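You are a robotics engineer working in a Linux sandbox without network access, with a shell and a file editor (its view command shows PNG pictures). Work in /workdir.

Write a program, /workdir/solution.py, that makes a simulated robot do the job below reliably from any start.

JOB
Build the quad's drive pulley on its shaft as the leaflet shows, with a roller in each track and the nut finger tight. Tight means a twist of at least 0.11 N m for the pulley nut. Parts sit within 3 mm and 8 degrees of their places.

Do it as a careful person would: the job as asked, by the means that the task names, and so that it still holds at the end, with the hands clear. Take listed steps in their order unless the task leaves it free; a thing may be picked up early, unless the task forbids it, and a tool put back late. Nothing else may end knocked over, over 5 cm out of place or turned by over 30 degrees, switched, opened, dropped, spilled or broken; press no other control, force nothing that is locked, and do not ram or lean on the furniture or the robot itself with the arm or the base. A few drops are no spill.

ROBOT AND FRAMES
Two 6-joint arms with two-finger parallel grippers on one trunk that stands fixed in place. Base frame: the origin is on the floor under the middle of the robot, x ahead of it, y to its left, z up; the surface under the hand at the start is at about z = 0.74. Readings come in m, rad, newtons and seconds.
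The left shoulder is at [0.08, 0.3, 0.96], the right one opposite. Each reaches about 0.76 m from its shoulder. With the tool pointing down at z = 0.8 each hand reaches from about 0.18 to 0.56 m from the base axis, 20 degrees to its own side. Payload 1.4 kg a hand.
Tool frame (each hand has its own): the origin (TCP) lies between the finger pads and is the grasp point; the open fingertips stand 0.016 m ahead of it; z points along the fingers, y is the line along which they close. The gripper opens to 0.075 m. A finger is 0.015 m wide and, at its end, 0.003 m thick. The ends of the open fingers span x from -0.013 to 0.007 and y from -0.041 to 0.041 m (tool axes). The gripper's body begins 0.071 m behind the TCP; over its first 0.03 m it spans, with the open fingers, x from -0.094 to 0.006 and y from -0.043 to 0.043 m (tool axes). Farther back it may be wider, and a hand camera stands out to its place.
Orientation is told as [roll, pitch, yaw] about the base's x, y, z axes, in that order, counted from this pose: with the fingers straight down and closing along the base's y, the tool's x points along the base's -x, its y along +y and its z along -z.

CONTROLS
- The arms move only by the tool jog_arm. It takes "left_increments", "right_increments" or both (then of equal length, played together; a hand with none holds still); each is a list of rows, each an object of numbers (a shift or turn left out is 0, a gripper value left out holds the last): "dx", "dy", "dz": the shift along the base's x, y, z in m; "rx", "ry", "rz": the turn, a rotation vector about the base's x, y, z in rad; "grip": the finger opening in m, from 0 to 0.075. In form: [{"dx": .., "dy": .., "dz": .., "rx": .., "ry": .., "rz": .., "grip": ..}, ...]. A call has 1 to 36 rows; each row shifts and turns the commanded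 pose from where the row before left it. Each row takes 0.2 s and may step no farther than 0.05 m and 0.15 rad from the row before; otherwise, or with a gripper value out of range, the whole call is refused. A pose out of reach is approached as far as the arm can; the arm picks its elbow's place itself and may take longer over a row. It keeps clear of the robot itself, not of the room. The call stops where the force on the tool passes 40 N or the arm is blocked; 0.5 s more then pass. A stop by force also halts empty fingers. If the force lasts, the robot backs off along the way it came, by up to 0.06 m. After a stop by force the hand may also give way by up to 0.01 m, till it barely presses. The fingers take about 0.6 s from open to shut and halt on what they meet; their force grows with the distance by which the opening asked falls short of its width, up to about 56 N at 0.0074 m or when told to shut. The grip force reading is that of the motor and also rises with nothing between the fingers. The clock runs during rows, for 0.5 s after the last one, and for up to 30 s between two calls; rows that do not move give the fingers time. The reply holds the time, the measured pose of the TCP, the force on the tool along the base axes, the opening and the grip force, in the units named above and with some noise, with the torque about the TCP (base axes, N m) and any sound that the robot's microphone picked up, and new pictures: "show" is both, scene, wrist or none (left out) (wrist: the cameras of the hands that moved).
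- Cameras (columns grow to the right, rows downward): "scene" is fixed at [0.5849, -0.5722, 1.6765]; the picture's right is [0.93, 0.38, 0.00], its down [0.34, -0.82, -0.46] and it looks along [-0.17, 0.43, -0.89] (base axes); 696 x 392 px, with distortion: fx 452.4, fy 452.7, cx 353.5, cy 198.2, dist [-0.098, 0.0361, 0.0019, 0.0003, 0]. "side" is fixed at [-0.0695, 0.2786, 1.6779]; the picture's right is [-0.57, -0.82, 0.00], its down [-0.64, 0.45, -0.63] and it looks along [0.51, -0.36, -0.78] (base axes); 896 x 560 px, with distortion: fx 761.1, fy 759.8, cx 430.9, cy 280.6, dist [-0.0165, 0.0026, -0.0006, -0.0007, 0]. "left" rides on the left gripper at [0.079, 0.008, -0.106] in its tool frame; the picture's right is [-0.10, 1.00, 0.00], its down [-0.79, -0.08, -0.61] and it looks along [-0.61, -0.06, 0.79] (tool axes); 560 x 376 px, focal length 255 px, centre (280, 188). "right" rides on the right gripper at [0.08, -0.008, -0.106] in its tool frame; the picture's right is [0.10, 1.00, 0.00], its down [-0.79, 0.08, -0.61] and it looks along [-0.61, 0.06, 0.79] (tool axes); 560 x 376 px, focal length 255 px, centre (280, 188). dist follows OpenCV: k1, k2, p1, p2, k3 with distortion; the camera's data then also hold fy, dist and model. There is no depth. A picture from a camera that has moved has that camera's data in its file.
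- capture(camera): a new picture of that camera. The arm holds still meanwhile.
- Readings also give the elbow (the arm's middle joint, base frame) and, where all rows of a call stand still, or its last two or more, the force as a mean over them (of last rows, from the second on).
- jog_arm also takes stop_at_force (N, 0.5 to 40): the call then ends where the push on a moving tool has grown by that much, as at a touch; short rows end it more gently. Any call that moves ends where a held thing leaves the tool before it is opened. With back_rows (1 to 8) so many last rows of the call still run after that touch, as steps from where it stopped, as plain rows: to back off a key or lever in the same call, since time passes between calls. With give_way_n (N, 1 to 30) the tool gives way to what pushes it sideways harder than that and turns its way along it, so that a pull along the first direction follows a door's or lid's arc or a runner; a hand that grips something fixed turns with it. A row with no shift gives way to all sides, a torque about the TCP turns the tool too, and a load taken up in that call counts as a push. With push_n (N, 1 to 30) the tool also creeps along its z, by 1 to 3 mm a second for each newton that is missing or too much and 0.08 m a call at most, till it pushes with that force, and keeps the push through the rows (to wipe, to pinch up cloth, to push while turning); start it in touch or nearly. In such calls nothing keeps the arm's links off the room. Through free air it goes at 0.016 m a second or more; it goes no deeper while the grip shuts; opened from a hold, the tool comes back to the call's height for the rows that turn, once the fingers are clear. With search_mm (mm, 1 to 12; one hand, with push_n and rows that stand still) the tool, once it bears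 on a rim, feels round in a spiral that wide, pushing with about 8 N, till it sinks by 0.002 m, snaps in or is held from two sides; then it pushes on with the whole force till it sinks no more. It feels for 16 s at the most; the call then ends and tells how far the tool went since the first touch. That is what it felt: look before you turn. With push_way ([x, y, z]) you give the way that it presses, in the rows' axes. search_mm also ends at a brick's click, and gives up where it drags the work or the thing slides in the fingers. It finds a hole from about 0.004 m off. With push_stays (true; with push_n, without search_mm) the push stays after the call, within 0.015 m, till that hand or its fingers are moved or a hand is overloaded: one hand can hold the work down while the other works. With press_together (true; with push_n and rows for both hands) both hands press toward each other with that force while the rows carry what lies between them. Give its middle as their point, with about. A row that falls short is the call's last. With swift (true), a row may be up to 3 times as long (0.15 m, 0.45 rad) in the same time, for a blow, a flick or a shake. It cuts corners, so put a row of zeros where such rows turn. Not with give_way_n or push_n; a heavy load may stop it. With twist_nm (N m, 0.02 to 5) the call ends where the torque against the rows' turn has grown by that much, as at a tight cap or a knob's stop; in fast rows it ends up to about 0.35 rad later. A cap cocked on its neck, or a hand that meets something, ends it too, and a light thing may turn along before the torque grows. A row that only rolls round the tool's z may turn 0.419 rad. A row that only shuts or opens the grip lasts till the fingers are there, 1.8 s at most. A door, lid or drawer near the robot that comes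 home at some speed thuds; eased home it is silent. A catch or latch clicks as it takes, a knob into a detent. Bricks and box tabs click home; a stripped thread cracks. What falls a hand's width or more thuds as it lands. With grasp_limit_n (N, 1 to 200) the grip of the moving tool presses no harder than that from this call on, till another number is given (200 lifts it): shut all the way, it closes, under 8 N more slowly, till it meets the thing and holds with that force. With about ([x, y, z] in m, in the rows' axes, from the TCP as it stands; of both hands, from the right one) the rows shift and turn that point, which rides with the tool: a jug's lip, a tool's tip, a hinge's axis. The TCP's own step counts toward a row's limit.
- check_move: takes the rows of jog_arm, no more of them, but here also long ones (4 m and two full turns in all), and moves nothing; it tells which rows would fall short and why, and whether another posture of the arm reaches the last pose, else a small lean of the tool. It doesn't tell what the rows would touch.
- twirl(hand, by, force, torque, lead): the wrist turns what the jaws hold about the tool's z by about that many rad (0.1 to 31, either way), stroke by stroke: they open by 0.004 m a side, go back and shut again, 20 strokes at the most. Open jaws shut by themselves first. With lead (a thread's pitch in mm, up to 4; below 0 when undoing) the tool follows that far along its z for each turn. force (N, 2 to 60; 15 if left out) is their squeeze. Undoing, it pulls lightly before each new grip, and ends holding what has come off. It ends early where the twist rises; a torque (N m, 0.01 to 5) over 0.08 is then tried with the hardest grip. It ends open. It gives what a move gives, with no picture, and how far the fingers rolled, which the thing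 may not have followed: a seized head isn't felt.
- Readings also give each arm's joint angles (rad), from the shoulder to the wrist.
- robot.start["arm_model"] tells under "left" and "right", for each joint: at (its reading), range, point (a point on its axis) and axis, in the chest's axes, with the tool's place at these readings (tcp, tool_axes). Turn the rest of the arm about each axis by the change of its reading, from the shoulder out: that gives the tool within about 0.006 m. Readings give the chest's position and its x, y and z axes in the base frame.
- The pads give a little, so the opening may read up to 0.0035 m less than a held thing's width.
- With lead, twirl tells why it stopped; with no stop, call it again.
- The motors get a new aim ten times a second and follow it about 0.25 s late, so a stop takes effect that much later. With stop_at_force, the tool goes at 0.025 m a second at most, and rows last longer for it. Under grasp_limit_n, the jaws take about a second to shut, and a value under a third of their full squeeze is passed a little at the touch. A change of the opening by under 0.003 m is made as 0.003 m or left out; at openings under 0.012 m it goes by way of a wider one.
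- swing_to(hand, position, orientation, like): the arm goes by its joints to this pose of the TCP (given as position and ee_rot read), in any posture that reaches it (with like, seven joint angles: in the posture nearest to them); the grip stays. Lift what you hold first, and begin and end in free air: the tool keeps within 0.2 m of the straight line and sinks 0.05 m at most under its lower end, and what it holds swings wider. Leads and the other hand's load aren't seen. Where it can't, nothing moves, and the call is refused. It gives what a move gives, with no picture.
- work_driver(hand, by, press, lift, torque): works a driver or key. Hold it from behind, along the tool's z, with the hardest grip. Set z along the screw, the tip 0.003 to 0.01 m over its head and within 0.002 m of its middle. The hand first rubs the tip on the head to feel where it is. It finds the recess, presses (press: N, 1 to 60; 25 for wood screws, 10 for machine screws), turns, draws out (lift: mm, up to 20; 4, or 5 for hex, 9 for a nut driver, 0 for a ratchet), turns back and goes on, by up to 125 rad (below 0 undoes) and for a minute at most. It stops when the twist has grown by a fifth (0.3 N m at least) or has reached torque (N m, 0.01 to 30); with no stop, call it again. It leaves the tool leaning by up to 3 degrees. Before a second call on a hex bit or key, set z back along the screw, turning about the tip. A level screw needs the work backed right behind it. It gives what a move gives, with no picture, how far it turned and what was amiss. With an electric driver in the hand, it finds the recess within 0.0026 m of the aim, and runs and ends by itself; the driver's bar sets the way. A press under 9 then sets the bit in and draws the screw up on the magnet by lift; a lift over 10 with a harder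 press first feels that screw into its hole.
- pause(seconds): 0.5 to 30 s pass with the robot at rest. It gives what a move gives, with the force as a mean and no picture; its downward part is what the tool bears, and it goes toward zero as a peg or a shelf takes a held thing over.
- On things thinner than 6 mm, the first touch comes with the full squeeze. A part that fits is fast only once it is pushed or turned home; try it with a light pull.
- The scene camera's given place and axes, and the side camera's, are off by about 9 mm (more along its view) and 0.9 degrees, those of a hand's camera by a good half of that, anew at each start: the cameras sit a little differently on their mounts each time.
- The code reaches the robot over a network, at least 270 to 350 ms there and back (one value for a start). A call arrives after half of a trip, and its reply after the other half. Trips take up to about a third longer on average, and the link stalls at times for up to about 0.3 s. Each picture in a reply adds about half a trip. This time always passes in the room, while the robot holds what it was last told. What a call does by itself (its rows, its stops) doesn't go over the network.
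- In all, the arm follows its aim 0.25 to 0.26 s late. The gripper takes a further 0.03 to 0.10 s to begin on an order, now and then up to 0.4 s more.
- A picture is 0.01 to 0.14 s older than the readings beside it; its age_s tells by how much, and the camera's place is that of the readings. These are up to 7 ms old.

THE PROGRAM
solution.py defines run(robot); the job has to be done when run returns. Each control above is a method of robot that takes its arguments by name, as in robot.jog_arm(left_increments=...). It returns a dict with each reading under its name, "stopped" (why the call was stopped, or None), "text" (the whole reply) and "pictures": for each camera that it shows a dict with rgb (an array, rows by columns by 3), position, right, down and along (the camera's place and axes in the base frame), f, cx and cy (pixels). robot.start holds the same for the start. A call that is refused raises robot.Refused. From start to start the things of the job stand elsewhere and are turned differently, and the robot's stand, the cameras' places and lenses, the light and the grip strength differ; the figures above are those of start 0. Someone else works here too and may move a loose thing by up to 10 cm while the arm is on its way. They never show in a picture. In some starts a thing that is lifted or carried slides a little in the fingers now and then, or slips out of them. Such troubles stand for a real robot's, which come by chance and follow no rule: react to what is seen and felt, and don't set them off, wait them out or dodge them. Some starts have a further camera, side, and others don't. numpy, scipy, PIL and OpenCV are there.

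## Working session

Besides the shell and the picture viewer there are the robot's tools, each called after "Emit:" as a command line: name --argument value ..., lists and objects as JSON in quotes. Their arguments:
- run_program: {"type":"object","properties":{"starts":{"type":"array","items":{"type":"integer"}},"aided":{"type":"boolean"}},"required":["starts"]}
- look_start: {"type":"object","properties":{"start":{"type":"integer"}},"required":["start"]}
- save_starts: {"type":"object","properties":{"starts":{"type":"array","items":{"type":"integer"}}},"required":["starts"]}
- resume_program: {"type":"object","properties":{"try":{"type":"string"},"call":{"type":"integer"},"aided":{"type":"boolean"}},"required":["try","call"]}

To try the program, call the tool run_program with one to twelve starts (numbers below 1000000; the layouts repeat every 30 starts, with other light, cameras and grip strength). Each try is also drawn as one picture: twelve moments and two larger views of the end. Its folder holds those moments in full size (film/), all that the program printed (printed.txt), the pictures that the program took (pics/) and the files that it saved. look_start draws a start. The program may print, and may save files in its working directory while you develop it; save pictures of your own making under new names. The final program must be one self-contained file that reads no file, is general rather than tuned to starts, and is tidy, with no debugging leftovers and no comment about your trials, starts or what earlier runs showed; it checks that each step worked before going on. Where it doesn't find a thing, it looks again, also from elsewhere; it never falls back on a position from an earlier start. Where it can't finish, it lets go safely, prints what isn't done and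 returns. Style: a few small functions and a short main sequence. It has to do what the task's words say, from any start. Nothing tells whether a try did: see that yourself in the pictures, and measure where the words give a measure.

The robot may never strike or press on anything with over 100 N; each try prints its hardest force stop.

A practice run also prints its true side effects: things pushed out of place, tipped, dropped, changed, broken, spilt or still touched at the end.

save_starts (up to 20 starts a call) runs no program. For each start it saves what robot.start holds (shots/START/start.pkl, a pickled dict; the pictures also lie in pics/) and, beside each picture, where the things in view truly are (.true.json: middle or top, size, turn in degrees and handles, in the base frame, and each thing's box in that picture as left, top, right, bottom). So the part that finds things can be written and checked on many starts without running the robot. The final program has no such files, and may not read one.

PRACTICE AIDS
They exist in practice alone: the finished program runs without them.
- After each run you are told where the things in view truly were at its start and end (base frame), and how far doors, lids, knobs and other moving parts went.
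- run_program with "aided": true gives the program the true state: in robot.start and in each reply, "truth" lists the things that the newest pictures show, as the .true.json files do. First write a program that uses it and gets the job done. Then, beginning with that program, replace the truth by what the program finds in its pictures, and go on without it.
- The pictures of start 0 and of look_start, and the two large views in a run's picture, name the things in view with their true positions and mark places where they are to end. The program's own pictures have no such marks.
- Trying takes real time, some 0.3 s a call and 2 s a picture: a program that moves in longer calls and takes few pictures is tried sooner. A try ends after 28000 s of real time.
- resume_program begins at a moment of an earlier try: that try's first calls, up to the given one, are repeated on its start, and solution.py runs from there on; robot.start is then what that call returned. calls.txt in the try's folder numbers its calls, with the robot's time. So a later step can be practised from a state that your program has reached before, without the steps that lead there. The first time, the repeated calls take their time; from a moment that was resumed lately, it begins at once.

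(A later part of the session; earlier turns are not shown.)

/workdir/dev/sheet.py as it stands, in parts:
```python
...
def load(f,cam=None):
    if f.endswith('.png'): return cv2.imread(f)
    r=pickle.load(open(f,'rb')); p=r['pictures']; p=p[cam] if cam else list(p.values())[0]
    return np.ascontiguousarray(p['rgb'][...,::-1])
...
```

```bash
cd /workdir && cat src/g_cell.py src/h_job.py
```

```text
# ---------------------------------------------------------------- the work place

PAD = np.array([1.7, 0, 11.8]) * MM
HAND_BALLS = np.array([(80, 0, -112, 30), (40, 0, -120, 22), (-44, 0, -140, 45), (-44, 0, -200, 50)] +
                      [(x, side * y, z, r) for side in (-1, 1) for x, y, z, r in
                       ((-15, 30, -92, 22), (-72, 30, -92, 22), (-10, 32, -40, 17), (-40, 36, -55, 19), (0, 25, 5, 9))]) * MM
GRID = np.array([(x, y, 0) for x in np.arange(.18, .82, .003) for y in np.arange(-.58, .55, .003)])
SURVEY = ((.31, .18, 1.0, 25, 0), (.41, .2, .98, 0, 10), (.45, .15, .96, 25, 24), (.45, .24, .96, 0, 36))
FOUND, FIRM, GENTLE = .52, 200, 14
TILTS, SPREAD = np.arange(20, 55, 5) * DEG, np.arange(-60, 61, 15) * DEG


class Part(Frame):
    """Sizes in mm: radius and height, width and height of the grip, and the foot's height at rest and when fitted."""

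    def __init__(self, belief, name, shape, patches, size, grip=(0, 0), rest=0, seat=0, period=None, flats=False):
        super().__init__(belief, shape)
        self.name, self.patches, self.period, self.flats = name, patches, period and period * DEG, flats
        self.radius, self.height, self.width, self.grip, self.rest, self.seat = np.r_[size, grip, rest, seat] * MM
        self.known = False

    def lay(self, T, sigma):
        self.put(T, sigma)
        self.known = True

    def postures(self, place):
        return [upright(*place, yaw) for yaw in (np.arange(0, self.period, 3 * DEG) if self.period else [0])]

    def headings(self, azimuth):
        """The headings from which a hand can take this part."""
        if not self.flats:
            return azimuth + SPREAD
        offsets = wrap(self.yaw + np.arange(0, 6.28, self.period) - azimuth)
        return azimuth + offsets[abs(offsets) < 100 * DEG]

    def skew(self, heading):
        """How far the part stands turned in a hand that takes it from this heading."""
        return 0.0 if self.flats or not self.period else self.yaw - heading

    def grasp(self, heading, tilt, place=None):
        R = aim(heading, tilt)
        return pose((self.place if place is None else place) + UP * self.grip - R @ PAD, R)

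    def carried(self, seat, rise):
        """The hand's pose that holds this part so far above its seat."""
        return shifted(seat.T, UP * rise) @ inv(self.local)


class Seat(Frame):
    """Where a part belongs, and how far above that it has to come in."""

    def __init__(self, parent, local, entry):
        self.parent, self.local, self.entry = parent, local, entry


class Cell:
    def __init__(self, robot):
        belief = self.belief = Belief()
        self.arms = [Arm(robot, belief, side) for side in ('right', 'left')]
        self.shaft = Part(belief, 'shaft', shaft_shape(), SHAFT_PATCHES, (8, 121.3))
        self.finned = Part(belief, 'finned sheave', finned_shape(), FINNED_PATCHES, (55, 30), (29.2, 26.5), seat=22)
        self.sleeve = Part(belief, 'sleeve', sleeve_shape(), SLEEVE_PATCHES, (12, 40), (24, 30), seat=52)
        self.sliding = Part(belief, 'sliding sheave', sliding_shape(), SLIDING_PATCHES, (55, 38), (33.1, 30.5), 0, 52, 120)
        self.rollers = [Part(belief, 'roller', roller_shape(), ROLLER_PATCHES, (11, 18), (14, 13.5), 8, 65.8, 180, True)
                        for _ in range(6)]
        self.ramp = Part(belief, 'ramp plate', ramp_shape(), RAMP_PATCHES, (44, 25), (25.8, 22.5), 0, 77, 120)
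        self.washer = Part(belief, 'washer', washer_shape(), WASHER_PATCHES, (14, 4), (28, 2.5), 16, 102)
        self.nut = Part(belief, 'nut', nut_shape(), NUT_PATCHES, (11, 10), (19, 6.5), 16, 106, 60, True)
        self.parts = [self.shaft, self.finned, self.sleeve, self.sliding, *self.rollers, self.ramp, self.washer, self.nut]
        self.stack = [self.shaft]
        self.tracks = [Seat(self.sliding, upright(0, 0, 0, a * DEG) @ upright(-.028, 0, .0138), .009) for a in range(30, 360, 60)]

    def others(self, part=None):
        return [other for other in self.parts if other.known and other is not part]

    def seats(self, part):
        if part in self.rollers:
            return self.tracks
        entry = self.shaft.height - part.seat
        if part is self.ramp:
            return [Seat(self.sliding, upright(0, 0, part.seat - self.sliding.seat, a * DEG), entry) for a in (0, 120, 240)]
        return [Seat(self.shaft, upright(0, 0, part.seat, a * DEG), entry) for a in range(0, 360, 15)]

    def use(self, arm):
        for other in self.arms:
            if other is not arm:
                other.park()
        return arm

    def search(self, view, part, near=None, span=.14):
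        """The best match for a part in a view, away from the other parts: its score and place."""
        places = GRID + UP * (TABLE + part.rest)
        if near is not None:
            places = places[norm(places[:, :2] - near[:2], axis=1) < span]
        scores = view.scan(part.patches, places)
        best = np.argsort(-scores)[:1000]
        places, scores = places[best], scores[best]
        for other in self.others(part):
            scores *= norm(places[:, :2] - other.place[:2], axis=1) > .5 * (part.radius + other.radius)
            if other in self.stack:
                scores *= ~other.shape.hides(other.T, places + UP * part.height / 2, view.camera.place)
        return scores.max(), places[scores.argmax()]

    def survey(self, parts):
        """Looks over the table with both hands for the parts, and calibrates the arms on the shaft's plate."""
        best = dict.fromkeys(parts, FOUND)
        for arm, (x, y, z, heading, tilt) in itertools.product(self.arms, SURVEY):
            side = np.sign(arm.base[1])
            self.use(arm).travel(pose((x, side * y, z), aim(-side * heading * DEG, tilt * DEG)))
            view = arm.view()
            if not self.shaft.known:
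                score, place = self.search(view, self.shaft)
                if score > FOUND:
                    self.shaft.lay(upright(*place), doubt((20, 20, .1), (.02, .02, 2)))
            if self.shaft.known:
                view.fit(self.stack, self.others())
            for part in parts:
                score, place = self.search(view, part)
                if score > best[part]:
                    best[part] = score
                    part.lay(upright(*place), doubt(20, 0))

    def look(self, arm, part=None):
        """Fits the work so far and a further part in a new picture. Tells whether that part was seen."""
        bodies = self.stack + [part] * (part not in [None, *self.stack])
        return part in arm.view().fit(bodies, self.others())

    def clearance(self, T, part):
        """The least distance of the hand and its camera from the table and from the other parts."""
        centres, radii = apply(T, HAND_BALLS[:, :3]), HAND_BALLS[:, 3]
        gaps = [centres[:, 2] - TABLE]
        for other in self.others(part):
            aside = norm(centres[:, :2] - other.place[:2], axis=1) - other.radius
            gaps.append(np.hypot(np.maximum(aside, 0), np.maximum(centres[:, 2] - other.place[2] - other.height, 0)))
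        return (np.array(gaps) - radii).min()

    def workable(self, arm, low, part, clearance=.004):
        high = shifted(low, UP * max(0, TRAVEL - low[2, 3]))
        return self.clearance(low, part) > clearance and arm.reaches(high) and arm.reaches(low)

    def viewpoint(self, arm, point, heading, distance=.23):
        """A pose from which the camera has a point in the free part of its picture."""
        sight = apply(arm.camera.local, distance * np.array([0, -.34, .94]))
        for tilt, back in itertools.product(np.arange(15, 50, 5) * DEG, (0, .03, .06)):
            R = aim(heading, tilt)
            T = pose(point - R @ sight + back * (UP - along(heading)), R)
            if self.workable(arm, T, None, .02):
                return T
        raise Trouble('there is no room to look')

    def nearest_arm(self, point):
        return min(self.arms, key=lambda arm: norm((point - arm.base)[:2]))

    def plan(self, part, seats):
        """The easiest arm, tilt and heading with which to take the part, and the seat to which that leads."""
        ways = []
        arms, tilts = ([self.nearest_arm(part.place)], TILTS[1:4]) if part in self.rollers else (self.arms, TILTS)
        for arm, tilt, seat in itertools.product(arms, tilts, seats):
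            azimuth = arm.azimuth(part.place)
            for heading in part.headings(azimuth):
                swing = wrap(seat.yaw - part.skew(heading) - arm.azimuth(seat.place))
                effort = abs(tilt - 28 * DEG) + .3 * (abs(heading - azimuth) + abs(swing)) + 2 * norm((part.place - arm.base)[:2])
                if abs(swing) < 65 * DEG:
                    ways.append((effort, arm, tilt, heading, seat))

        @functools.cache
        def takes(arm, tilt, heading):
            return self.workable(arm, part.grasp(heading, tilt), part)

        @functools.cache
        def puts(arm, tilt, heading, seat):
            return self.workable(arm, part.grasp(heading, tilt, seat.place), part, -1)

        for _, arm, tilt, heading, seat in sorted(ways, key=lambda way: way[0]):
            if takes(arm, tilt, heading) and puts(arm, tilt, seat.yaw - part.skew(heading), seat):
                return arm, tilt, heading, seat
        return None


# ---------------------------------------------------------------- handling

def inspect(cell, part):
    """Looks at a loose part from above and finds it anew, since it may have been moved."""
    for _ in range(3):
        believed = part.place
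        arm = cell.use(cell.nearest_arm(believed))
        arm.travel(cell.viewpoint(arm, believed + UP * part.height / 2, arm.azimuth(believed)))
        view = arm.view()
        score, place = cell.search(view, part, believed)
        if score < UNSEEN + .1:
            break
        posture = view.best_posture(part.shape, part.postures(place), cell.others(part))
        part.lay(posture, doubt((6, 6, 3 if part.rest else .3), (.3, .3, 3)))
        if score > FOUND and part in view.fit(cell.stack + [part], cell.others()):
            return
    part.known = False
    raise Trouble(f'the {part.name} is not in sight')


def take(cell, arm, part, tilt, heading):
    opening = min(OPEN, part.width + (.016 if part.flats else .022))
    part.hang(part.T @ upright(0, 0, 0, heading + part.skew(heading) - part.yaw))
    cell.belief.loosen(part, doubt(.5, 0))
    for height, tolerance in ((.04, 3 * MM), (.012, 1.5 * MM), (0, .8 * MM)):
        arm.travel(shifted(part.grasp(heading, tilt), UP * (height + .003)), grip=opening)
        if not cell.look(arm, part):
            raise Trouble(f'the {part.name} has been moved')
        heading = part.yaw if part.flats else heading
    arm.settle(part.grasp(heading, tilt), .8 * MM)
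    arm.jog(rest=3, grip=0, grasp_limit_n=FIRM if part.height > .02 else GENTLE)
    if abs(arm.gap - part.width + .001) > .003:
        raise Trouble(f'the fingers missed the {part.name}')
    aside = apply(inv(arm.hand.T), part.place + UP * part.grip)[1]
    part.hang(shifted(part.T, -aside * arm.hand.T[:3, 1]), arm.hand)
    arm.move(shifted(arm.hand.T, .03 * UP), speed=.06)
    watch(cell, arm, part)


def watch(cell, arm, part):
    """Sees how the part sits in the fingers, where it may slide, and where the shaft is."""
    cell.belief.loosen(part, doubt((.2, .2, 1), part.radius / .06), about=UP * part.grip)
    view = arm.view()
    if part in cell.rollers:
        view.fit(cell.stack, cell.others())
    elif part not in view.fit(cell.stack + [part], cell.others()):
        cell.belief.loosen(part, doubt((1.5, 1.5, 3), 5), about=UP * part.grip)
        if not view.fit([part], cell.others()):
            raise Trouble(f'the {part.name} is not in the hand')


def bring(cell, arm, part, seat):
    """Carries the part over its seat and lines it up by eye while coming down."""
    clear = max(.028 + seat.entry, TABLE + cell.shaft.height + .02 - seat.place[2])
    over = part.carried(seat, clear)
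    if part.radius > .04:
        side = np.sign(arm.azimuth(part.place) - arm.azimuth(seat.place))
        over = turned(over, arm.base, UP * side * .19)
    arm.travel(over, over[2, 3])
    cell.belief.loosen(arm.hand, doubt(1, .2))
    for rise in (.026, .018, .011, .006):
        watch(cell, arm, part)
        arm.move(part.carried(seat, seat.entry + rise), speed=.08)
    arm.move(part.carried(seat, seat.entry + .003), speed=.03)


def lower(cell, arm, part, seat):
    """Lets the part down until it rests, and wriggles it where it sticks. Tells how far above its seat it stays."""
    rise, reach = seat.entry + .003, [.002, .0035, .005]
    while True:
        rise -= .005
        goal = part.carried(seat, rise)
        arm.move(goal, speed=.03, onward=True, **({'grasp_limit_n': GENTLE} if rise < seat.entry - .012 else {}))
        height = part.place[2] - seat.place[2]
        if height - rise > .006:
            if height < .005 or not reach:
                arm.move(part.carried(seat, height - .002), onward=True)
                return height
            size = reach.pop(0)
            offsets = size * np.array([(1, 0, 0), (-1, 0, 0), (0, 0, 0), (0, .6, 0), (0, -.6, 0), (0, 0, 0)])
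            arm.move(*(shifted(goal, rot(UP * arm.hand.yaw) @ offset) for offset in offsets), speed=.012, onward=True)
            rise += .005


def let_go(cell, arm, part, seat):
    """Opens, draws back and checks by eye that the part sits at its place."""
    heading = arm.hand.yaw
    part.put(seat.T @ upright(0, 0, 0, wrap(part.yaw - seat.yaw)), doubt((.3, .3, 3), (.2, .2, 2)), seat.parent)
    arm.jog(rest=2, grip=part.width + (.007 if part in cell.rollers else .014))
    arm.travel(cell.viewpoint(arm, seat.place + UP * part.height, heading, .18))
    if part is cell.sleeve:
        part.shape = sleeve_shape(ANY, ANY)
    if part in cell.rollers:
        cell.belief.loosen(part, doubt((2, 0, 0), 0))
    if not cell.look(arm, part) or abs(part.place[2] - seat.place[2]) > .003:
        raise Trouble(f'the {part.name} does not sit at its place')
    if part in cell.rollers:
        cell.tracks.remove(seat)
    else:
        cell.stack.append(part)


def arc(T, centre, angle):
    return [turned(T, centre, UP * a) for a in np.linspace(0, angle, math.ceil(abs(angle) / .135) + 1)[1:]]


def turn_sheave(cell, arm, angle):
    """Pinches the sliding sheave's rim between two ribs and turns it on the shaft."""
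    sheave, centre = cell.sliding, cell.shaft.place
    heading = arm.azimuth(centre) - angle / 2
    side = max((heading - 90 * DEG, heading + 90 * DEG), key=lambda a: abs(wrap(a - sheave.yaw, sheave.period)))
    for tilt in TILTS[1:]:
        pinch = sheave.grasp(heading, tilt, sheave.place + .0475 * along(side) + .004 * UP)
        if all(cell.workable(arm, T, None, -1) for T in (pinch, turned(pinch, centre, UP * angle))):
            break
    offset = inv(sheave.T) @ pinch
    cell.use(arm).travel(shifted(pinch, .025 * UP), grip=.016)
    cell.look(arm)
    arm.move(shifted(sheave.T @ offset, .008 * UP))
    arm.settle(sheave.T @ offset)
    arm.jog(rest=3, grip=0, grasp_limit_n=FIRM)
    start = arm.hand.yaw
    arm.move(*arc(arm.hand.T, cell.shaft.place, angle))
    sheave.local = sheave.local @ upright(0, 0, 0, wrap(arm.hand.yaw - start))
    cell.belief.loosen(sheave, doubt((.2, .2, 0), (0, 0, 3)))
    arm.jog(rest=2, grip=.014)
    arm.travel(cell.viewpoint(arm, sheave.place + UP * sheave.height, arm.azimuth(centre), .18))
    if not cell.look(arm, sheave):
        raise Trouble('the sliding sheave is not in sight')


def fetch(cell, part):
    inspect(cell, part)
    for _ in range(4):
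        seats = cell.seats(part)
        way = cell.plan(part, seats)
        if way:
            arm, tilt, heading, seat = way
            take(cell, cell.use(arm), part, tilt, heading)
            return arm, seat
        arm = cell.nearest_arm(part.place)
        wanted = arm.azimuth(cell.shaft.place) + part.skew(arm.azimuth(part.place))
        turn_sheave(cell, arm, np.clip(min((wrap(wanted - seat.yaw) for seat in seats), key=abs), -80 * DEG, 80 * DEG))
    raise Trouble(f'the {part.name} is out of reach')


def fit(cell, part):
    arm, seat = fetch(cell, part)
    bring(cell, arm, part, seat)
    if lower(cell, arm, part, seat) > .005:
        raise Trouble(f'the {part.name} sticks')
    let_go(cell, arm, part, seat)


def run(robot):
    cell = Cell(robot)
    cell.survey([cell.finned, cell.sleeve, cell.sliding, cell.rollers[0], cell.ramp, cell.washer, cell.nut])
    tray = cell.rollers[0].T
    for part in cell.parts[1:-1]:
        if part in cell.rollers:
            part.lay(tray, doubt(20, 0))
        fit(cell, part)
```

```bash
cd /workdir && cat dev/debug.py dev/mk dev/rs dev/res.py dev/lg dev/vs dev/ed.py; ls runs; dev/lg 019 'PLAN roller .458.3' | head -120
```

```text
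# ======== development only
import sys, traceback, pickle, io
np.set_printoptions(suppress=True,linewidth=200,precision=1,floatmode='fixed')
LOG=open('log.txt','w',buffering=1); DBG=dict(n=0,cell=None,truth=[],calls=0)
def log(*a): print(*a,file=LOG)
def V(v): return '['+' '.join(f'{x:.1f}' for x in v)+']'
def who():
    f=sys._getframe(2); out=[]
    while f and f.f_code.co_name not in('run','_run'):
        if f.f_code.co_name not in('jog','move','_move','_jog','view','look','_fit','retry','_view','fit','fetch','_fitp','_read','insist','attempt'): out.append(f.f_code.co_name)
        f=f.f_back
    return '/'.join(out[:2][::-1])
_rd=Arm.read
def _read(self,r): _rd(self,r); DBG['calls']+=DBG['cell'] is not None
Arm.read=_read
_j=Arm.jog
def _jog(self,steps=(),*a,**k):
    r=_j(self,steps,*a,**k); c=DBG['cell']; step=np.sum(steps,0) if len(steps) else np.zeros(6); DBG['reply']=r
    if r.get('pictures'): DBG['rgb']=r['pictures'][self.side]['rgb']; DBG['truth']=r.get('truth') or []
    if 'show' in k and not step.any(): return r
    lag=step_between(self.aimed,self.chain.forward(self.chain.angles)[0])/doubt(1,1); held=[p for p in c.parts if p.parent is self.hand] if c else []
    extra=''.join(f' {p.name[:4]}{V((p.place-c.shaft.place)*1000)} {lean(p.T)/DEG:.1f}' for p in held)
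    snd=[l for l in r['text'].split('\n') if any(w in l.lower() for w in('sound','thud','click','crack','heard','felt','search'))]
    log(f"{DBG['calls']} {r['time']:.0f}s {self.side[0]} {who()} d{V(step[:3]*1000)}{f'rz{step[5]/DEG:.0f}' if abs(step[5])>.05 else ''} lag{V(lag)} Fz{self.force[2]:.0f} Tz{r[self.side+'_ft_torque'][2]:.2f} g{self.gap*1000:.1f}/{r[self.side+'_gripper_force']:.0f}{extra}",r['stopped'] or '',*snd)
    return r
Arm.jog=_jog
_f=View.fit
def _fit(self,bodies,others=(),**k):
    seen=_f(self,bodies,others,**k); DBG['n']+=1; rgb=DBG['rgb']; sc=2; c=DBG['cell']
    im=cv2.resize(np.ascontiguousarray(rgb[:290,:,::-1]),None,fx=sc,fy=sc,interpolation=cv2.INTER_CUBIC); out=[]
    for b in bodies:
        oth=[x for x in others if x is not b]; o=Outline(self,b.shape,b.T,oth); name=getattr(b,'name','fingers')
        for p in o.uv: cv2.circle(im,tuple((((p+.5)*sc-.5)*16).astype(int)),13,(0,0,255) if b in seen else(255,0,255),-1,cv2.LINE_AA,4)
        if b in c.stack and b not in seen and b is not bodies[-1]: continue
        s=f"{name[:3]}{'' if b in seen else '(NO)'} {self.rate(b.shape,b.T,oth):.2f}"
        if name!='fingers' and (b is bodies[-1] or b is c.sliding and c.ramp not in c.stack or b is c.shaft):
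            if b is not c.shaft and (b not in c.stack or b is bodies[-1]): s+=f' {V((b.place-(c.shaft.place if b.parent else 0))*1000)} l{lean(b.T)/DEG:.1f}'
            if b.period: s+=f' y{b.yaw/DEG:.1f}'
            mid=apply(b.T,UP*b.height/2); t=[t for t in DBG['truth'] if name in t['name']]
            if b is c.shaft: s+=V(b.place[:2]*1000)
            elif t: t=min(t,key=lambda t:norm(mid-t['centre'])); s+=f" err{V((mid-t['centre'])*1000)} t{t['tilt']}"+(f" y{t['yaw']}" if b.period else '')
        out.append(s)
    if 'take' in who() or 'watch' in who() or 'let_go' in who(): pickle.dump(dict(who=who(),png=cv2.imencode('.png',rgb)[1],cam=self.camera.T,f=self.focal,c=self.centre,free=np.packbits(self.free),table=[a.table_colour for a in c.arms if a.camera is self.camera][0],name=bodies[-1].name,T=bodies[-1].T,all=[(b.name,b.T) for b in others],truth=DBG['truth']),open(f"d{DBG['n']:03d}.pkl",'wb'))
    cv2.putText(im,f"{DBG['n']} {who()}",(sc*150,sc*12),0,.6,(0,255,255),2); cv2.imwrite(f"v{DBG['n']:03d}.jpg",im,[1,88])
    log(f"  v{DBG['n']} c{DBG['calls']} {who()}:",' | '.join(out)); return seen
View.fit=_fit
_ci=Cell.__init__
def _init(self,robot): _ci(self,robot); DBG['cell']=self
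Cell.__init__=_init
_pl=Cell.plan
def _plan(self,part,*a,**k):
    r=_pl(self,part,*a,**k); log('PLAN',part.name,V(part.place*1000),*([r[0].side,V(np.array([r[1],r[2],wrap(r[3].yaw-part.skew(r[2]))])/DEG)] if r else ['none'])); return r
Cell.plan=_plan
_ti=Trouble.__init__
def _tinit(self,*a): Exception.__init__(self,*a); log('TROUBLE',*a,who())
Trouble.__init__=_tinit
class _P(pickle.Pickler):
    def persistent_id(s,o):
        if o is DBG['cell'].arms[0].robot: return 'robot'
        if isinstance(o,type) and globals().get(o.__name__) is o: return o.__name__
def save(tag):
    with open(f"cell_{DBG['calls']}.pkl",'wb') as f: _P(f).dump(DBG['cell'])
    log('SAVED',tag,DBG['calls'])
def restore(robot,path):
    class U(pickle.Unpickler):
        def persistent_load(s,p): return robot if p=='robot' else globals()[p]
    DBG['cell']=U(open('/workdir/runs/'+path,'rb')).load(); DBG['calls']=int(path.split('_')[-1][:-4]); return DBG['cell']
_ft=fit
def _fitp(cell,part,*a): save(part.name); return _ft(cell,part,*a)
fit=_fitp
_r=run
def run(robot):
    try: _r(robot); save('end')
    except Exception: log(traceback.format_exc()); print(traceback.format_exc().split('\n')[-2])
#!/bin/bash
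cd /workdir; if [ "$1" = final ]; then cat src/*.py > solution.py; else cat src/*.py dev/debug.py $1 > solution.py; fi; python -m py_compile solution.py; wc -l solution.py
#!/bin/bash
# rs run tag [extra] : build a resume program
cd /workdir; d=$(basename runs/$1_*); n=$(grep "SAVED $2" runs/$d/log.txt | sed -n "${4:-1}p" | awk '{print $NF}')
(echo "RES='$d/cell_$n.pkl'; FIRST=$3"; cat ${5:-dev/res.py}) > tmp/extra.py; dev/mk tmp/extra.py; echo $d $n; sed -n "${n}p" runs/$d/calls.txt
def _r(robot):
    cell=restore(robot,RES); todo=cell.parts[1:-1][FIRST:]
    tray=cell.rollers[0].T if cell.rollers[0].parent is None else upright(.47,cell.shaft.place[1]-.175,.748)
    for part in todo:
        if part in cell.rollers: part.lay(tray,doubt(20,0))
        fit(cell,part)
#!/bin/bash
f=$(ls -d /workdir/runs/$1*)/log.txt
if [ -n "$3" ]; then sed -n "/$2/,/$3/p" $f; else sed -n "/$2/,\$p" $f; fi | grep -v '^    \|Traceback' | cut -c1-210
#!/usr/bin/env python
import sys,glob,cv2
sys.path.insert(0,'/workdir/dev'); import sheet
d=glob.glob('/workdir/runs/'+sys.argv[1])[0]; crop=eval(sys.argv[2]); cols=int(sys.argv[3]); sc=float(sys.argv[4]); ims=[]
for n in sys.argv[5:]:
    im=cv2.imread(f'{d}/v{int(n):03d}.jpg')
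    if crop: im=im[crop[1]*2:crop[3]*2,crop[0]*2:crop[2]*2].copy()
    im=cv2.resize(im,None,fx=sc,fy=sc,interpolation=cv2.INTER_AREA if sc<1 else cv2.INTER_CUBIC); cv2.putText(im,n,(3,im.shape[0]-5),0,.6,(0,255,255),2); ims.append(im)
sheet.sheet(ims,cols)
def sub(f,a,b,n=1):
    f='/workdir/'+(f if '/' in f else 'src/'+f); s=open(f).read(); assert a in s,(f,a); open(f,'w').write(s.replace(a,b) if n==0 else s.replace(a,b,n))
def between(f,a,b,new):
    f='/workdir/'+(f if '/' in f else 'src/'+f); s=open(f).read(); i=s.index(a); j=s.index(b,i) if b else len(s); open(f,'w').write(s[:i]+new+s[j:])
003_start2
004_start0
005_start0
006_start12
007_start17
007_start25
008_start25
009_start0
009_start1
009_start11
009_start14
009_start16
009_start2
009_start22
009_start3
009_start5
009_start6
009_start7
009_start9
010_start4
011_start4
012_start4
013_start4
014_start4
015_start4
016_start4
017_start4
018_start4
019_start4
PLAN roller [458.3 -115.8 747.3] right [30.0 0.4 40.9]
228 316s r take/travel d[-11.6 -183.5 -50.8]rz-43 lag[-0.9 0.7 -4.3 0.1 0.8 0.2] Fz-0 Tz0.04 g13.5/0 
229 317s r take/travel d[0.7 -0.7 -80.5] lag[1.3 1.0 4.2 0.1 -0.7 -0.4] Fz2 Tz0.07 g29.7/0 
  v4 c230 _r/take: sha 0.15[497.0 105.5] | rol 0.74 [458.0 -116.1 749.1] l0.0 y0.5 err[3.0 2.9 1.1] t90 y0.0
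231 319s r take/travel d[-2.1 -0.9 -30.5] lag[-0.7 -1.0 -0.9 0.0 0.2 -0.4] Fz1 Tz0.01 g29.7/0 
  v5 c232 _r/take: rol 0.61 [458.1 -116.2 749.1] l0.0 y0.5 err[3.1 2.8 1.1] t90 y0.0
233 322s r take/travel d[0.7 0.3 -11.3] lag[0.9 0.4 1.3 0.1 -0.0 -0.0] Fz3 Tz-0.04 g29.7/0 
  v6 c234 _r/take: rol 0.63 [458.3 -116.2 748.9] l0.0 y0.6 err[3.3 2.8 0.9] t90 y0.0
235 324s r take/settle d[-0.7 -0.4 -4.9] lag[-0.1 0.0 -0.3 -0.0 -0.0 -0.1] Fz1 Tz-0.03 g29.7/0 
236 327s r _r/take d[0.0 0.0 0.0] lag[-1.3 -0.7 -1.8 -0.2 0.0 0.3] Fz-0 Tz0.01 g13.5/9 
237 328s r _r/take d[0.1 0.0 29.6] lag[-1.9 -0.5 -5.2 -0.2 0.5 -0.1] Fz-1 Tz-0.03 g13.5/9 roll[-40.8 -223.1 33.7] 0.6 
  v7 c238 take/watch: sha 0.15[497.0 105.5] | sli(NO) -0.08 [-0.2 -0.3 53.5] l0.1 y70.9 err[-2.2 4.2 1.3] t0 y-80.0
239 331s r bring/travel d[0.7 0.3 107.1] lag[0.2 -0.0 0.7 -0.0 0.0 0.1] Fz-2 Tz0.00 g13.5/9 roll[-40.5 -223.5 142.2] 0.6 
240 333s r bring/travel d[23.9 199.3 0.9]rz40 lag[0.9 -1.5 4.8 0.3 -0.4 -0.4] Fz-2 Tz-0.06 g13.5/9 roll[-20.3 -20.2 146.5] 0.4 
  v8 c241 bring/watch: sha 0.00[497.0 105.5] | fin 0.00 | sle 0.29 | sli 0.50 [-0.2 -0.2 53.5] l0.1 y70.9 err[-2.2 4.3 1.4] t0 y-80.0
242 336s r _r/bring d[-1.1 0.3 -43.9] lag[1.0 0.3 1.4 0.2 0.0 -0.2] Fz1 Tz-0.06 g13.5/9 roll[-20.4 -18.2 103.8] 0.3 
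  v9 c243 bring/watch: sha 0.36[497.0 105.5] | fin 0.43 | sle 0.00 | sli 0.43 [-0.2 -0.1 53.5] l0.1 y70.9 err[-2.2 4.4 1.4] t0 y-80.0
244 339s r _r/bring d[0.1 -0.9 -9.3] lag[-1.1 0.9 -0.7 -0.2 0.2 0.2] Fz-1 Tz-0.03 g13.5/9 roll[-22.5 -17.7 93.6] 0.3 
  v10 c245 bring/watch: sha 0.37[497.0 105.5] | fin 0.48 | sli 0.38 [-0.2 -0.1 53.5] l0.1 y70.9 err[-2.2 4.5 1.3] t0 y-80.0
246 341s r _r/bring d[0.5 -0.4 -6.5] lag[0.7 0.7 1.5 0.0 -0.0 0.2] Fz1 Tz-0.04 g13.5/8 roll[-20.7 -17.7 88.8] 0.1 
  v11 c247 bring/watch: sha 0.35[496.9 105.5] | fin 0.46 | sli 0.36 [-0.2 -0.0 53.5] l0.1 y70.9 err[-2.3 4.5 1.3] t0 y-80.0
248 344s r _r/bring d[-0.2 -1.2 -6.6] lag[-1.4 -0.9 -4.4 -0.1 0.2 0.2] Fz0 Tz-0.01 g13.5/8 roll[-22.8 -19.4 77.9] 0.4 
249 344s r _r/bring d[1.4 0.9 1.4] lag[0.2 0.2 0.8 -0.0 -0.0 0.1] Fz0 Tz-0.04 g13.5/9 roll[-21.1 -18.2 80.2] 0.1 
250 346s r _r/lower d[-0.0 -0.0 -5.0] lag[-0.1 1.9 3.2 0.1 -0.1 0.3] Fz0 Tz0.01 g13.5/9 roll[-21.5 -16.4 77.6] 0.1 
251 347s r _r/lower d[-0.0 -0.0 -5.0] lag[1.3 1.7 7.3 0.2 -0.3 0.0] Fz5 Tz-0.03 g13.5/8 roll[-20.0 -16.6 76.7] 0.3 
252 349s r _r/lower d[-0.0 0.0 -0.0] lag[1.1 1.6 7.4 0.4 -0.5 0.1] Fz1 Tz-0.04 g13.5/8 roll[-20.1 -16.6 76.9] 0.6 
253 350s r _r/lower d[-0.0 0.0 -0.0] lag[1.1 1.6 7.3 0.4 -0.5 0.1] Fz3 Tz0.03 g13.5/8 roll[-20.1 -16.6 76.8] 0.6 
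254 353s r _r/lower d[-0.0 0.0 -0.0] lag[0.6 2.0 7.2 0.4 -0.4 0.2] Fz0 Tz0.04 g13.5/8 roll[-20.7 -16.2 76.6] 0.5 
255 354s r _r/lower d[-0.0 0.0 -0.0] lag[1.2 1.6 7.3 0.4 -0.4 0.1] Fz1 Tz-0.03 g13.5/9 roll[-20.1 -16.6 76.7] 0.5 
256 359s r _r/lower d[-0.0 0.0 -0.0] lag[0.8 2.0 7.3 0.4 -0.4 0.2] Fz2 Tz0.03 g13.5/9 roll[-20.5 -16.2 76.7] 0.5 
257 360s r _r/lower d[-0.0 0.0 -0.0] lag[0.9 1.9 7.3 0.4 -0.4 0.2] Fz2 Tz0.02 g13.5/9 roll[-20.4 -16.3 76.7] 0.5 
258 361s r _r/lower d[0.0 0.0 5.4] lag[0.9 1.3 2.4 0.3 -0.3 0.1] Fz0 Tz-0.02 g13.5/8 roll[-20.4 -17.0 77.2] 0.4 
TROUBLE the roller sticks _r
  File "solution.py", line 1082, in run
  File "solution.py", line 1090, in _r
  File "solution.py", line 1078, in _fitp
  File "solution.py", line 996, in fit
<run_path>.Trouble: the roller sticks
```

View /workdir/start0/pics/000_scene.png

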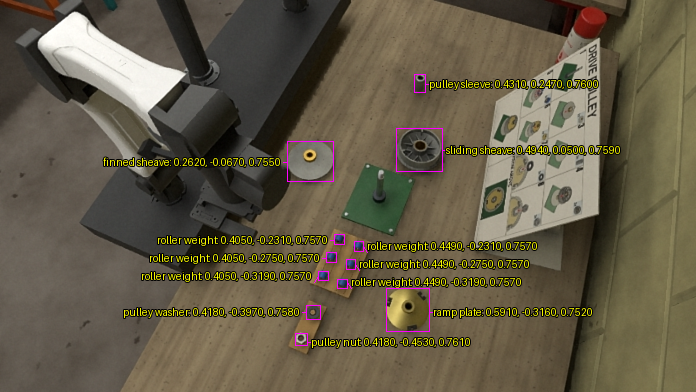

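```bash
cd /workdir && dev/vs '019*' "(180,90,400,290)" 2 1.5 9 11 && ls runs/019_start4 runs/019_start4/film | head -60
```

```text
runs/019_start4:
calls.txt
cell_209.pkl
d004.pkl
d005.pkl
d006.pkl
d007.pkl
d008.pkl
d009.pkl
d010.pkl
d011.pkl
film
film.png
log.txt
pics
printed.txt
solution.py
v001.jpg
v002.jpg
v003.jpg
v004.jpg
v005.jpg
v006.jpg
v007.jpg
v008.jpg
v009.jpg
v010.jpg
v011.jpg

runs/019_start4/film:
00_285s.png
01_285s.png
02_301s.png
03_301s.png
04_317s.png
05_317s.png
06_334s.png
07_334s.png
08_353s.png
09_353s.png
10_361s.png
11_361s.png
```

View /workdir/tmp/a.png

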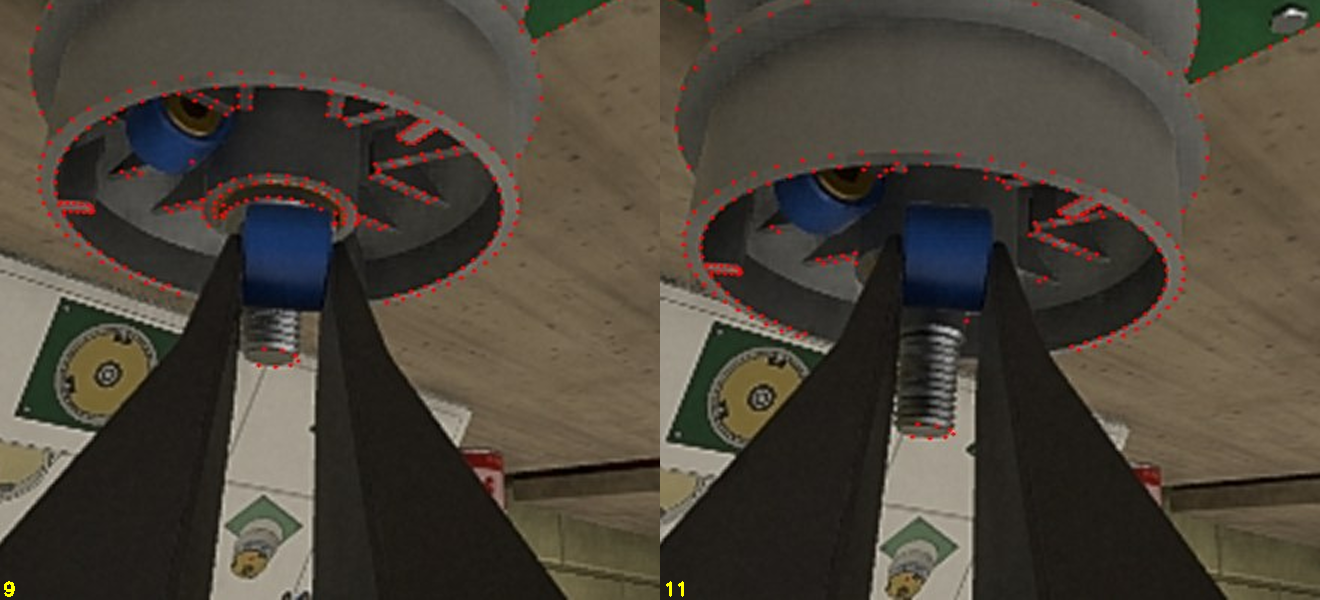

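```bash
cd /workdir && python - <<'E'
import json,glob
for t in json.load(open(glob.glob('shots/4/pics/*scene*.true.json')[0]))[:20] if isinstance(json.load(open(glob.glob('shots/4/pics/*scene*.true.json')[0])),list) else json.load(open(glob.glob('shots/4/pics/*scene*.true.json')[0])).get('things',[]):
    print({k:v for k,v in t.items() if k!='box'})
E
grep -h 'lower\|bring d' runs/016_start4/log.txt | cut -c1-130 | sed 's/_r\///' | awk 'NR<=75' | cut -d' ' -f1,3-
```

```text
{'name': 'finned sheave', 'centre': [0.341, 0.144, 0.755], 'size': [0.11, 0.11, 0.03], 'yaw': 167.0, 'tilt': 0, 'foot_top_z': [0.74, 0.77]}
{'name': 'pulley sleeve', 'centre': [0.581, 0.346, 0.76], 'size': [0.024, 0.024, 0.04], 'yaw': 115.0, 'tilt': 0, 'foot_top_z': [0.74, 0.78]}
{'name': 'sliding sheave', 'centre': [0.614, 0.235, 0.759], 'size': [0.11, 0.11, 0.038], 'yaw': -114.0, 'tilt': 0, 'foot_top_z': [0.74, 0.778]}
{'name': 'roller weight', 'centre': [0.455, -0.031, 0.757], 'size': [0.018, 0.018, 0.014], 'yaw': 0.0, 'tilt': 90, 'foot_top_z': [0.747, 0.767]}
{'name': 'roller weight', 'centre': [0.455, -0.075, 0.757], 'size': [0.018, 0.018, 0.014], 'yaw': 0.0, 'tilt': 90, 'foot_top_z': [0.747, 0.767]}
{'name': 'roller weight', 'centre': [0.455, -0.119, 0.757], 'size': [0.018, 0.018, 0.014], 'yaw': 0.0, 'tilt': 90, 'foot_top_z': [0.747, 0.767]}
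{'name': 'roller weight', 'centre': [0.499, -0.031, 0.757], 'size': [0.018, 0.018, 0.014], 'yaw': 0.0, 'tilt': 90, 'foot_top_z': [0.747, 0.767]}
{'name': 'roller weight', 'centre': [0.499, -0.075, 0.757], 'size': [0.018, 0.018, 0.014], 'yaw': 0.0, 'tilt': 90, 'foot_top_z': [0.747, 0.767]}
{'name': 'roller weight', 'centre': [0.499, -0.119, 0.757], 'size': [0.018, 0.018, 0.014], 'yaw': 0.0, 'tilt': 90, 'foot_top_z': [0.747, 0.767]}
{'name': 'ramp plate', 'centre': [0.642, -0.013, 0.752], 'size': [0.088, 0.088, 0.025], 'yaw': -32.0, 'tilt': 0, 'foot_top_z': [0.74, 0.765]}
{'name': 'pulley washer', 'centre': [0.468, -0.197, 0.758], 'size': [0.028, 0.028, 0.004], 'yaw': -90.0, 'tilt': 0, 'foot_top_z': [0.756, 0.76]}
{'name': 'pulley nut', 'centre': [0.468, -0.253, 0.761], 'size': [0.019, 0.022, 0.01], 'yaw': -90.0, 'tilt': 0, 'foot_top_z': [0.756, 0.766]}
97 l bring d[-1.3 -5.5 -9.4] lag[1.2 1.2 2.4 -0.1 -0.3 0.1] Fz0 Tz0.00 g23.1/56 slee[1.4 1.1 149.7] 0.4 
99 l bring d[-1.9 -1.4 -10.0] lag[-1.0 -0.0 -0.1 -0.2 -0.2 -0.2] Fz1 Tz0.04 g23.1/57 slee[-0.9 -0.2 139.2] 0.3 
101 l bring d[0.7 0.5 -5.7] lag[0.5 -0.3 0.4 -0.0 -0.0 -0.2] Fz1 Tz-0.02 g23.1/57 slee[0.5 -0.4 132.7] 0.0 
103 l bring d[-0.3 0.8 -5.2] lag[-0.0 -0.7 1.3 0.0 0.2 0.2] Fz0 Tz-0.03 g23.1/57 slee[-0.1 -0.7 128.6] 0.2 
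104 l bring d[0.0 0.7 -4.3] lag[-0.5 -0.5 -0.0 0.0 0.2 0.2] Fz0 Tz0.02 g23.1/57 slee[-0.7 -0.5 124.3] 0.2 
105 l lower d[0.0 0.0 -5.0] lag[-0.6 -0.3 -0.8 0.0 0.3 0.2] Fz0 Tz-0.05 g23.1/57 slee[-0.8 -0.3 118.5] 0.3 
106 l lower d[0.0 0.0 -5.0] lag[-0.4 -0.4 -2.3 0.0 0.3 0.2] Fz0 Tz-0.03 g23.1/57 slee[-0.6 -0.4 112.0] 0.3 
107 l lower d[0.0 0.0 -5.0] lag[-0.2 -0.4 -1.5 -0.1 0.3 0.1] Fz-0 Tz-0.06 g23.8/15 slee[-0.4 -0.5 107.8] 0.3 
108 l lower d[0.0 0.0 -5.0] lag[-0.1 0.1 -1.6 -0.1 0.3 0.2] Fz-0 Tz0.01 g23.8/14 slee[-0.3 0.1 102.7] 0.3 
109 l lower d[0.0 0.0 -5.0] lag[-0.0 1.1 -0.3 -0.0 0.2 0.4] Fz2 Tz0.06 g23.8/14 slee[-0.2 1.2 99.0] 0.2 
110 l lower d[0.0 0.0 -5.0] lag[-0.6 0.3 -1.1 -0.0 0.2 0.3] Fz1 Tz0.00 g23.8/15 slee[-0.7 0.3 93.2] 0.2 
111 l lower d[0.0 0.0 -5.0] lag[-0.6 0.0 -1.2 0.0 0.3 0.3] Fz0 Tz0.04 g23.8/14 slee[-0.8 0.1 88.1] 0.3 
112 l lower d[0.0 0.0 -5.0] lag[-0.8 -0.6 -1.3 0.0 0.3 0.2] Fz-1 Tz-0.09 g23.8/14 slee[-1.0 -0.6 83.0] 0.3 
113 l lower d[0.0 0.0 -5.0] lag[-1.0 -0.7 -1.2 -0.0 0.2 0.2] Fz-1 Tz-0.04 g23.8/14 slee[-1.2 -0.7 78.1] 0.2 
114 l lower d[0.0 0.0 -5.0] lag[-0.5 0.2 -1.0 -0.0 0.2 0.3] Fz1 Tz-0.03 g23.8/14 slee[-0.7 0.2 73.3] 0.2 
115 l lower d[0.0 0.0 -5.0] lag[-0.7 -0.2 -0.9 0.0 0.3 0.2] Fz1 Tz0.02 g23.8/14 slee[-0.9 -0.2 68.4] 0.3 
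116 l lower d[0.0 0.0 -5.0] lag[-0.8 0.1 -0.7 0.0 -0.0 0.1] Fz1 Tz0.00 g23.8/15 slee[-0.8 0.1 63.6] 0.0 
117 l lower d[0.0 0.0 -5.0] lag[-0.5 0.8 -0.9 -0.1 0.0 0.1] Fz-1 Tz0.03 g23.8/14 slee[-0.5 0.8 58.4] 0.1 
118 l lower d[0.0 0.0 -5.0] lag[-0.7 0.0 -0.1 0.1 -0.0 0.0] Fz2 Tz-0.04 g23.8/14 slee[-0.7 0.1 54.2] 0.1 
119 l lower d[0.0 0.0 -5.0] lag[-0.9 -0.6 4.3 0.1 -0.0 -0.0] Fz5 Tz-0.01 g23.8/14 slee[-0.9 -0.5 53.6] 0.1 
120 l lower d[0.0 0.0 -5.0] lag[-0.8 -0.4 8.8 -0.0 -0.1 0.0] Fz9 Tz0.01 g23.8/14 slee[-0.7 -0.4 53.1] 0.1 
121 l lower d[-0.0 0.0 6.8] lag[-0.4 0.1 3.0 -0.1 -0.2 0.1] Fz2 Tz0.01 g23.8/14 slee[-0.3 0.1 54.1] 0.2 
143 l bring d[-27.8 -87.6 5.9]rz-11 lag[-0.9 2.4 -1.2 -0.1 0.4 -0.0] Fz-7 Tz-0.01 g32.3/57 slid[-1.2 2.2 146.5] 0.4 
145 l bring d[0.3 -3.7 -7.4] lag[1.1 -0.5 4.2 -0.2 -0.8 -0.2] Fz-2 Tz-0.02 g32.3/57 slid[1.8 -0.7 143.5] 0.8 
147 l bring d[-1.1 0.6 -11.1] lag[0.2 0.8 5.6 -0.0 -0.3 -0.1] Fz-2 Tz0.00 g32.3/57 slid[0.4 0.7 137.9] 0.3 
149 l bring d[0.0 0.1 -10.5] lag[-0.5 0.5 -2.4 0.1 0.2 0.2] Fz-4 Tz-0.09 g32.3/57 slid[-0.7 0.6 125.0] 0.3 
150 l bring d[0.5 -0.5 -0.7] lag[0.4 -0.1 -1.2 -0.1 -0.1 0.2] Fz-3 Tz0.00 g32.3/57 slid[0.4 -0.2 123.1] 0.1 
151 l lower d[0.0 0.0 -5.0] lag[1.6 0.7 1.8 -0.2 -0.4 0.4] Fz-1 Tz0.06 g32.3/57 slid[1.9 0.6 121.1] 0.4 
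152 l lower d[0.0 0.0 -5.0] lag[-0.5 -0.0 1.1 -0.1 -0.2 0.2] Fz-2 Tz0.02 g32.3/56 slid[-0.3 -0.1 115.5] 0.3 
153 l lower d[0.0 0.0 -5.0] lag[0.0 0.4 0.6 -0.2 -0.2 0.2] Fz-2 Tz0.01 g32.7/14 slid[0.2 0.2 109.9] 0.3 
154 l lower d[0.0 0.0 -5.0] lag[0.3 0.4 1.8 -0.2 -0.2 0.3] Fz-2 Tz0.01 g32.7/14 slid[0.5 0.3 106.1] 0.3 
155 l lower d[0.0 0.0 -5.0] lag[-0.4 0.0 2.0 -0.3 -0.4 0.2] Fz-2 Tz0.00 g32.7/14 slid[-0.1 -0.2 101.3] 0.5 
156 l lower d[0.0 0.0 -5.0] lag[-0.8 0.8 1.8 -0.2 -0.2 0.2] Fz-2 Tz-0.01 g32.7/14 slid[-0.7 0.7 96.1] 0.3 
157 l lower d[0.0 0.0 -5.0] lag[-0.8 -0.2 2.6 -0.3 -0.4 0.2] Fz-2 Tz0.00 g32.7/13 slid[-0.5 -0.4 91.9] 0.5 
158 l lower d[0.0 0.0 -5.0] lag[-0.5 0.4 2.6 -0.3 -0.4 0.2] Fz-3 Tz-0.01 g32.7/13 slid[-0.2 0.2 86.9] 0.5 
159 l lower d[0.0 0.0 -5.0] lag[-0.8 0.1 1.5 -0.3 -0.4 0.2] Fz-1 Tz-0.03 g32.7/13 slid[-0.5 -0.1 80.8] 0.5 
160 l lower d[0.0 0.0 -5.0] lag[-0.3 1.4 2.0 -0.3 -0.4 0.3] Fz-2 Tz0.01 g32.7/14 slid[-0.0 1.2 76.3] 0.5 
161 l lower d[0.0 0.0 -5.0] lag[-1.2 0.7 2.0 -0.3 -0.4 0.2] Fz-2 Tz0.01 g32.7/14 slid[-0.9 0.5 71.3] 0.5 
162 l lower d[0.0 0.0 -5.0] lag[-1.1 0.9 1.6 -0.3 -0.3 0.2] Fz-2 Tz0.03 g32.7/14 slid[-0.9 0.7 65.9] 0.4 
163 l lower d[0.0 0.0 -5.0] lag[-1.5 0.7 2.0 -0.3 -0.3 0.2] Fz-2 Tz0.02 g32.7/13 slid[-1.2 0.5 61.3] 0.4 
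164 l lower d[0.0 0.0 -5.0] lag[-1.1 0.8 1.7 -0.3 -0.3 0.3] Fz-3 Tz0.01 g32.7/14 slid[-0.9 0.6 56.0] 0.4 
165 l lower d[0.0 0.0 -5.0] lag[-1.0 0.6 4.7 -0.3 -0.4 0.2] Fz0 Tz0.01 g32.7/14 slid[-0.7 0.4 54.0] 0.5 
166 l lower d[0.0 0.0 -5.0] lag[-0.6 1.2 8.9 -0.4 -0.5 0.3] Fz4 Tz0.00 g32.7/13 slid[-0.2 0.9 53.2] 0.6 
167 l lower d[-0.0 0.0 6.9] lag[-0.7 0.9 3.0 -0.4 -0.5 0.3] Fz-2 Tz0.00 g32.7/14 slid[-0.3 0.6 54.2] 0.6 
193 r bring d[-1.5 -3.6 -43.3] lag[-1.1 0.9 -4.0 -0.4 0.2 0.2] Fz-0 Tz0.01 g12.5/57 roll[-20.8 -20.3 98.5] 0.3 
195 r bring d[2.3 -0.9 -2.8] lag[-0.8 0.3 2.0 -0.1 0.2 0.2] Fz-2 Tz-0.03 g12.5/57 roll[-20.6 -20.4 96.2] 0.3 
197 r bring d[0.6 -0.7 -9.6] lag[0.3 1.0 1.2 0.2 -0.2 0.1] Fz1 Tz-0.01 g12.5/57 roll[-19.2 -19.6 88.7] 0.2 
199 r bring d[-0.0 -0.8 -6.8] lag[0.4 1.1 2.9 0.4 -0.4 -0.0] Fz1 Tz0.03 g12.5/57 roll[-19.1 -19.4 85.3] 0.4 
200 r bring d[-0.5 -1.1 -5.9] lag[-0.0 -0.0 -2.1 -0.0 0.1 -0.0] Fz0 Tz-0.04 g12.5/57 roll[-19.7 -20.8 77.3] 0.2 
201 r lower d[-0.1 0.1 -5.0] lag[0.3 0.2 -0.3 0.2 -0.1 -0.0] Fz1 Tz-0.01 g12.5/57 roll[-19.3 -20.4 74.1] 0.1 
202 r lower d[-0.0 0.0 -5.0] lag[-0.1 -0.4 -0.2 0.1 -0.0 -0.0] Fz1 Tz0.00 g12.5/57 roll[-19.7 -21.1 69.2] 0.1 
203 r lower d[-0.0 0.0 -5.0] lag[2.0 1.1 4.0 0.5 -0.5 -0.0] Fz2 Tz-0.04 g12.5/57 roll[-17.5 -19.3 68.5] 0.5 
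204 r lower d[-0.0 0.0 -5.0] lag[2.2 1.4 8.5 0.6 -0.4 -0.0] Fz3 Tz-0.02 g13.2/14 roll[-17.3 -18.9 68.0] 0.6 
205 r lower d[0.0 0.0 6.6] lag[2.2 1.4 2.5 0.6 -0.4 -0.0] Fz1 Tz-0.04 g13.2/14 roll[-17.3 -18.9 68.6] 0.6 
```

```bash
cd /workdir && sed -n '249,252p' runs/019_start4/calls.txt | cut -c1-200; cat > solution.py <<'E'
import cv2
def run(robot):
    print(robot.start['right_position'])
    r=robot.jog_arm(right_increments=[{}]*3,push_n=5,search_mm=3,push_way=[0,0,-1],show='wrist')
    print(r['text'][:900])
E
```

```text
249 344.5 s jog_arm
250 345.7 s jog_arm
251 346.7 s jog_arm
252 348.9 s jog_arm
```

Emit:
resume_program --try "019_start4" --call 251

```text
start 4: the program ran to its end; ended at 364 s after 1 calls; force stops 0; side effects: cv roller is still touched; picture: runs/020_start4/film.png
truly, at the start (base frame, m): finned sheave middle [0.341, 0.144, 0.755], turned 167.0 degrees; pulley sleeve middle [0.581, 0.346, 0.76], turned 115.0 degrees; sliding sheave middle [0.614, 0.235, 0.759], turned -114.0 degrees; roller weight middle [0.455, -0.031, 0.757], turned 0.0 degrees; roller weight middle [0.455, -0.075, 0.757], turned 0.0 degrees; roller weight middle [0.455, -0.119, 0.757], turned 0.0 degrees; roller weight middle [0.499, -0.031, 0.757], turned 0.0 degrees; roller weight middle [0.499, -0.075, 0.757], turned 0.0 degrees; roller weight middle [0.499, -0.119, 0.757], turned 0.0 degrees; ramp plate middle [0.642, -0.013, 0.752], turned -32.0 degrees; pulley washer middle [0.468, -0.197, 0.758], turned -90.0 degrees; pulley nut middle [0.468, -0.253, 0.761], turned -90.0 degrees
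truly, at the end (base frame, m): finned sheave middle [0.498, 0.1, 0.777], turned 167.0 degrees; pulley sleeve middle [0.498, 0.1, 0.812], turned 89.0 degrees; sliding sheave middle [0.499, 0.101, 0.811], turned -81.0 degrees; roller weight middle [0.455, -0.031, 0.757], turned 0.0 degrees; roller weight middle [0.455, -0.075, 0.757], turned 0.0 degrees; roller weight middle [0.479, 0.085, 0.824], turned 55.0 degrees; roller weight middle [0.499, -0.031, 0.757], turned 0.0 degrees; roller weight middle [0.499, -0.075, 0.757], turned 0.0 degrees; roller weight middle [0.502, 0.075, 0.815], turned -80.0 degrees; ramp plate middle [0.642, -0.013, 0.752], turned -32.0 degrees; pulley washer middle [0.468, -0.197, 0.758], turned -90.0 degrees; pulley nut middle [0.468, -0.253, 0.761], turned -90.0 degrees; pulley leaflet middle [0.837, 0.322, 0.873], turned -87.0 degrees
[0.4732, 0.0788, 0.8391]
time: 363.9
left_position: [0.2745, 0.3214, 1.0]
left_ee_rot: [-0.028, -0.284, 0.014]
left_contact_force: [-0.6, 0.9, 0.0]
left_mean force: [0.32, -0.11, 0.08]
left_ft_torque: [0.03, 0.03, 0.02]
left_finger_gap: 0.0469
left_gripper_force: 0.0
left_joint angles: [-0.124, -0.304, 0.0, 1.991, 1.175, 1.511, -0.105]
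left_elbow: [0.0021, 0.2929, 1.2119]
right_position: [0.4717, 0.0807, 0.8365]
right_ee_rot: [0.061, -0.578, 0.628]
right_contact_force: [0.5, -1.8, 6.7]
right_mean force: [-1.81, -1.95, 7.0]
right_ft_torque: [-0.03, 0.1, 0.03]
right_finger_gap: 0.0135
right_gripper_force: 9.9
right_joint angles: [0.738, 0.874, 0.0, 1.208, 0.478, 1.571, 0.093]
right_elbow: [0.2249, -0.1501, 1.1292]
right joints allow a turn about the tool's z of: [1.92, -2.094]
the right tool went since the first touch: [0.0005, 0.0, -0.0016]
chest position: [0.0001, -0.0002, 0.9601]
chest axes: [[1.0, 0.0, 0.0001]
```

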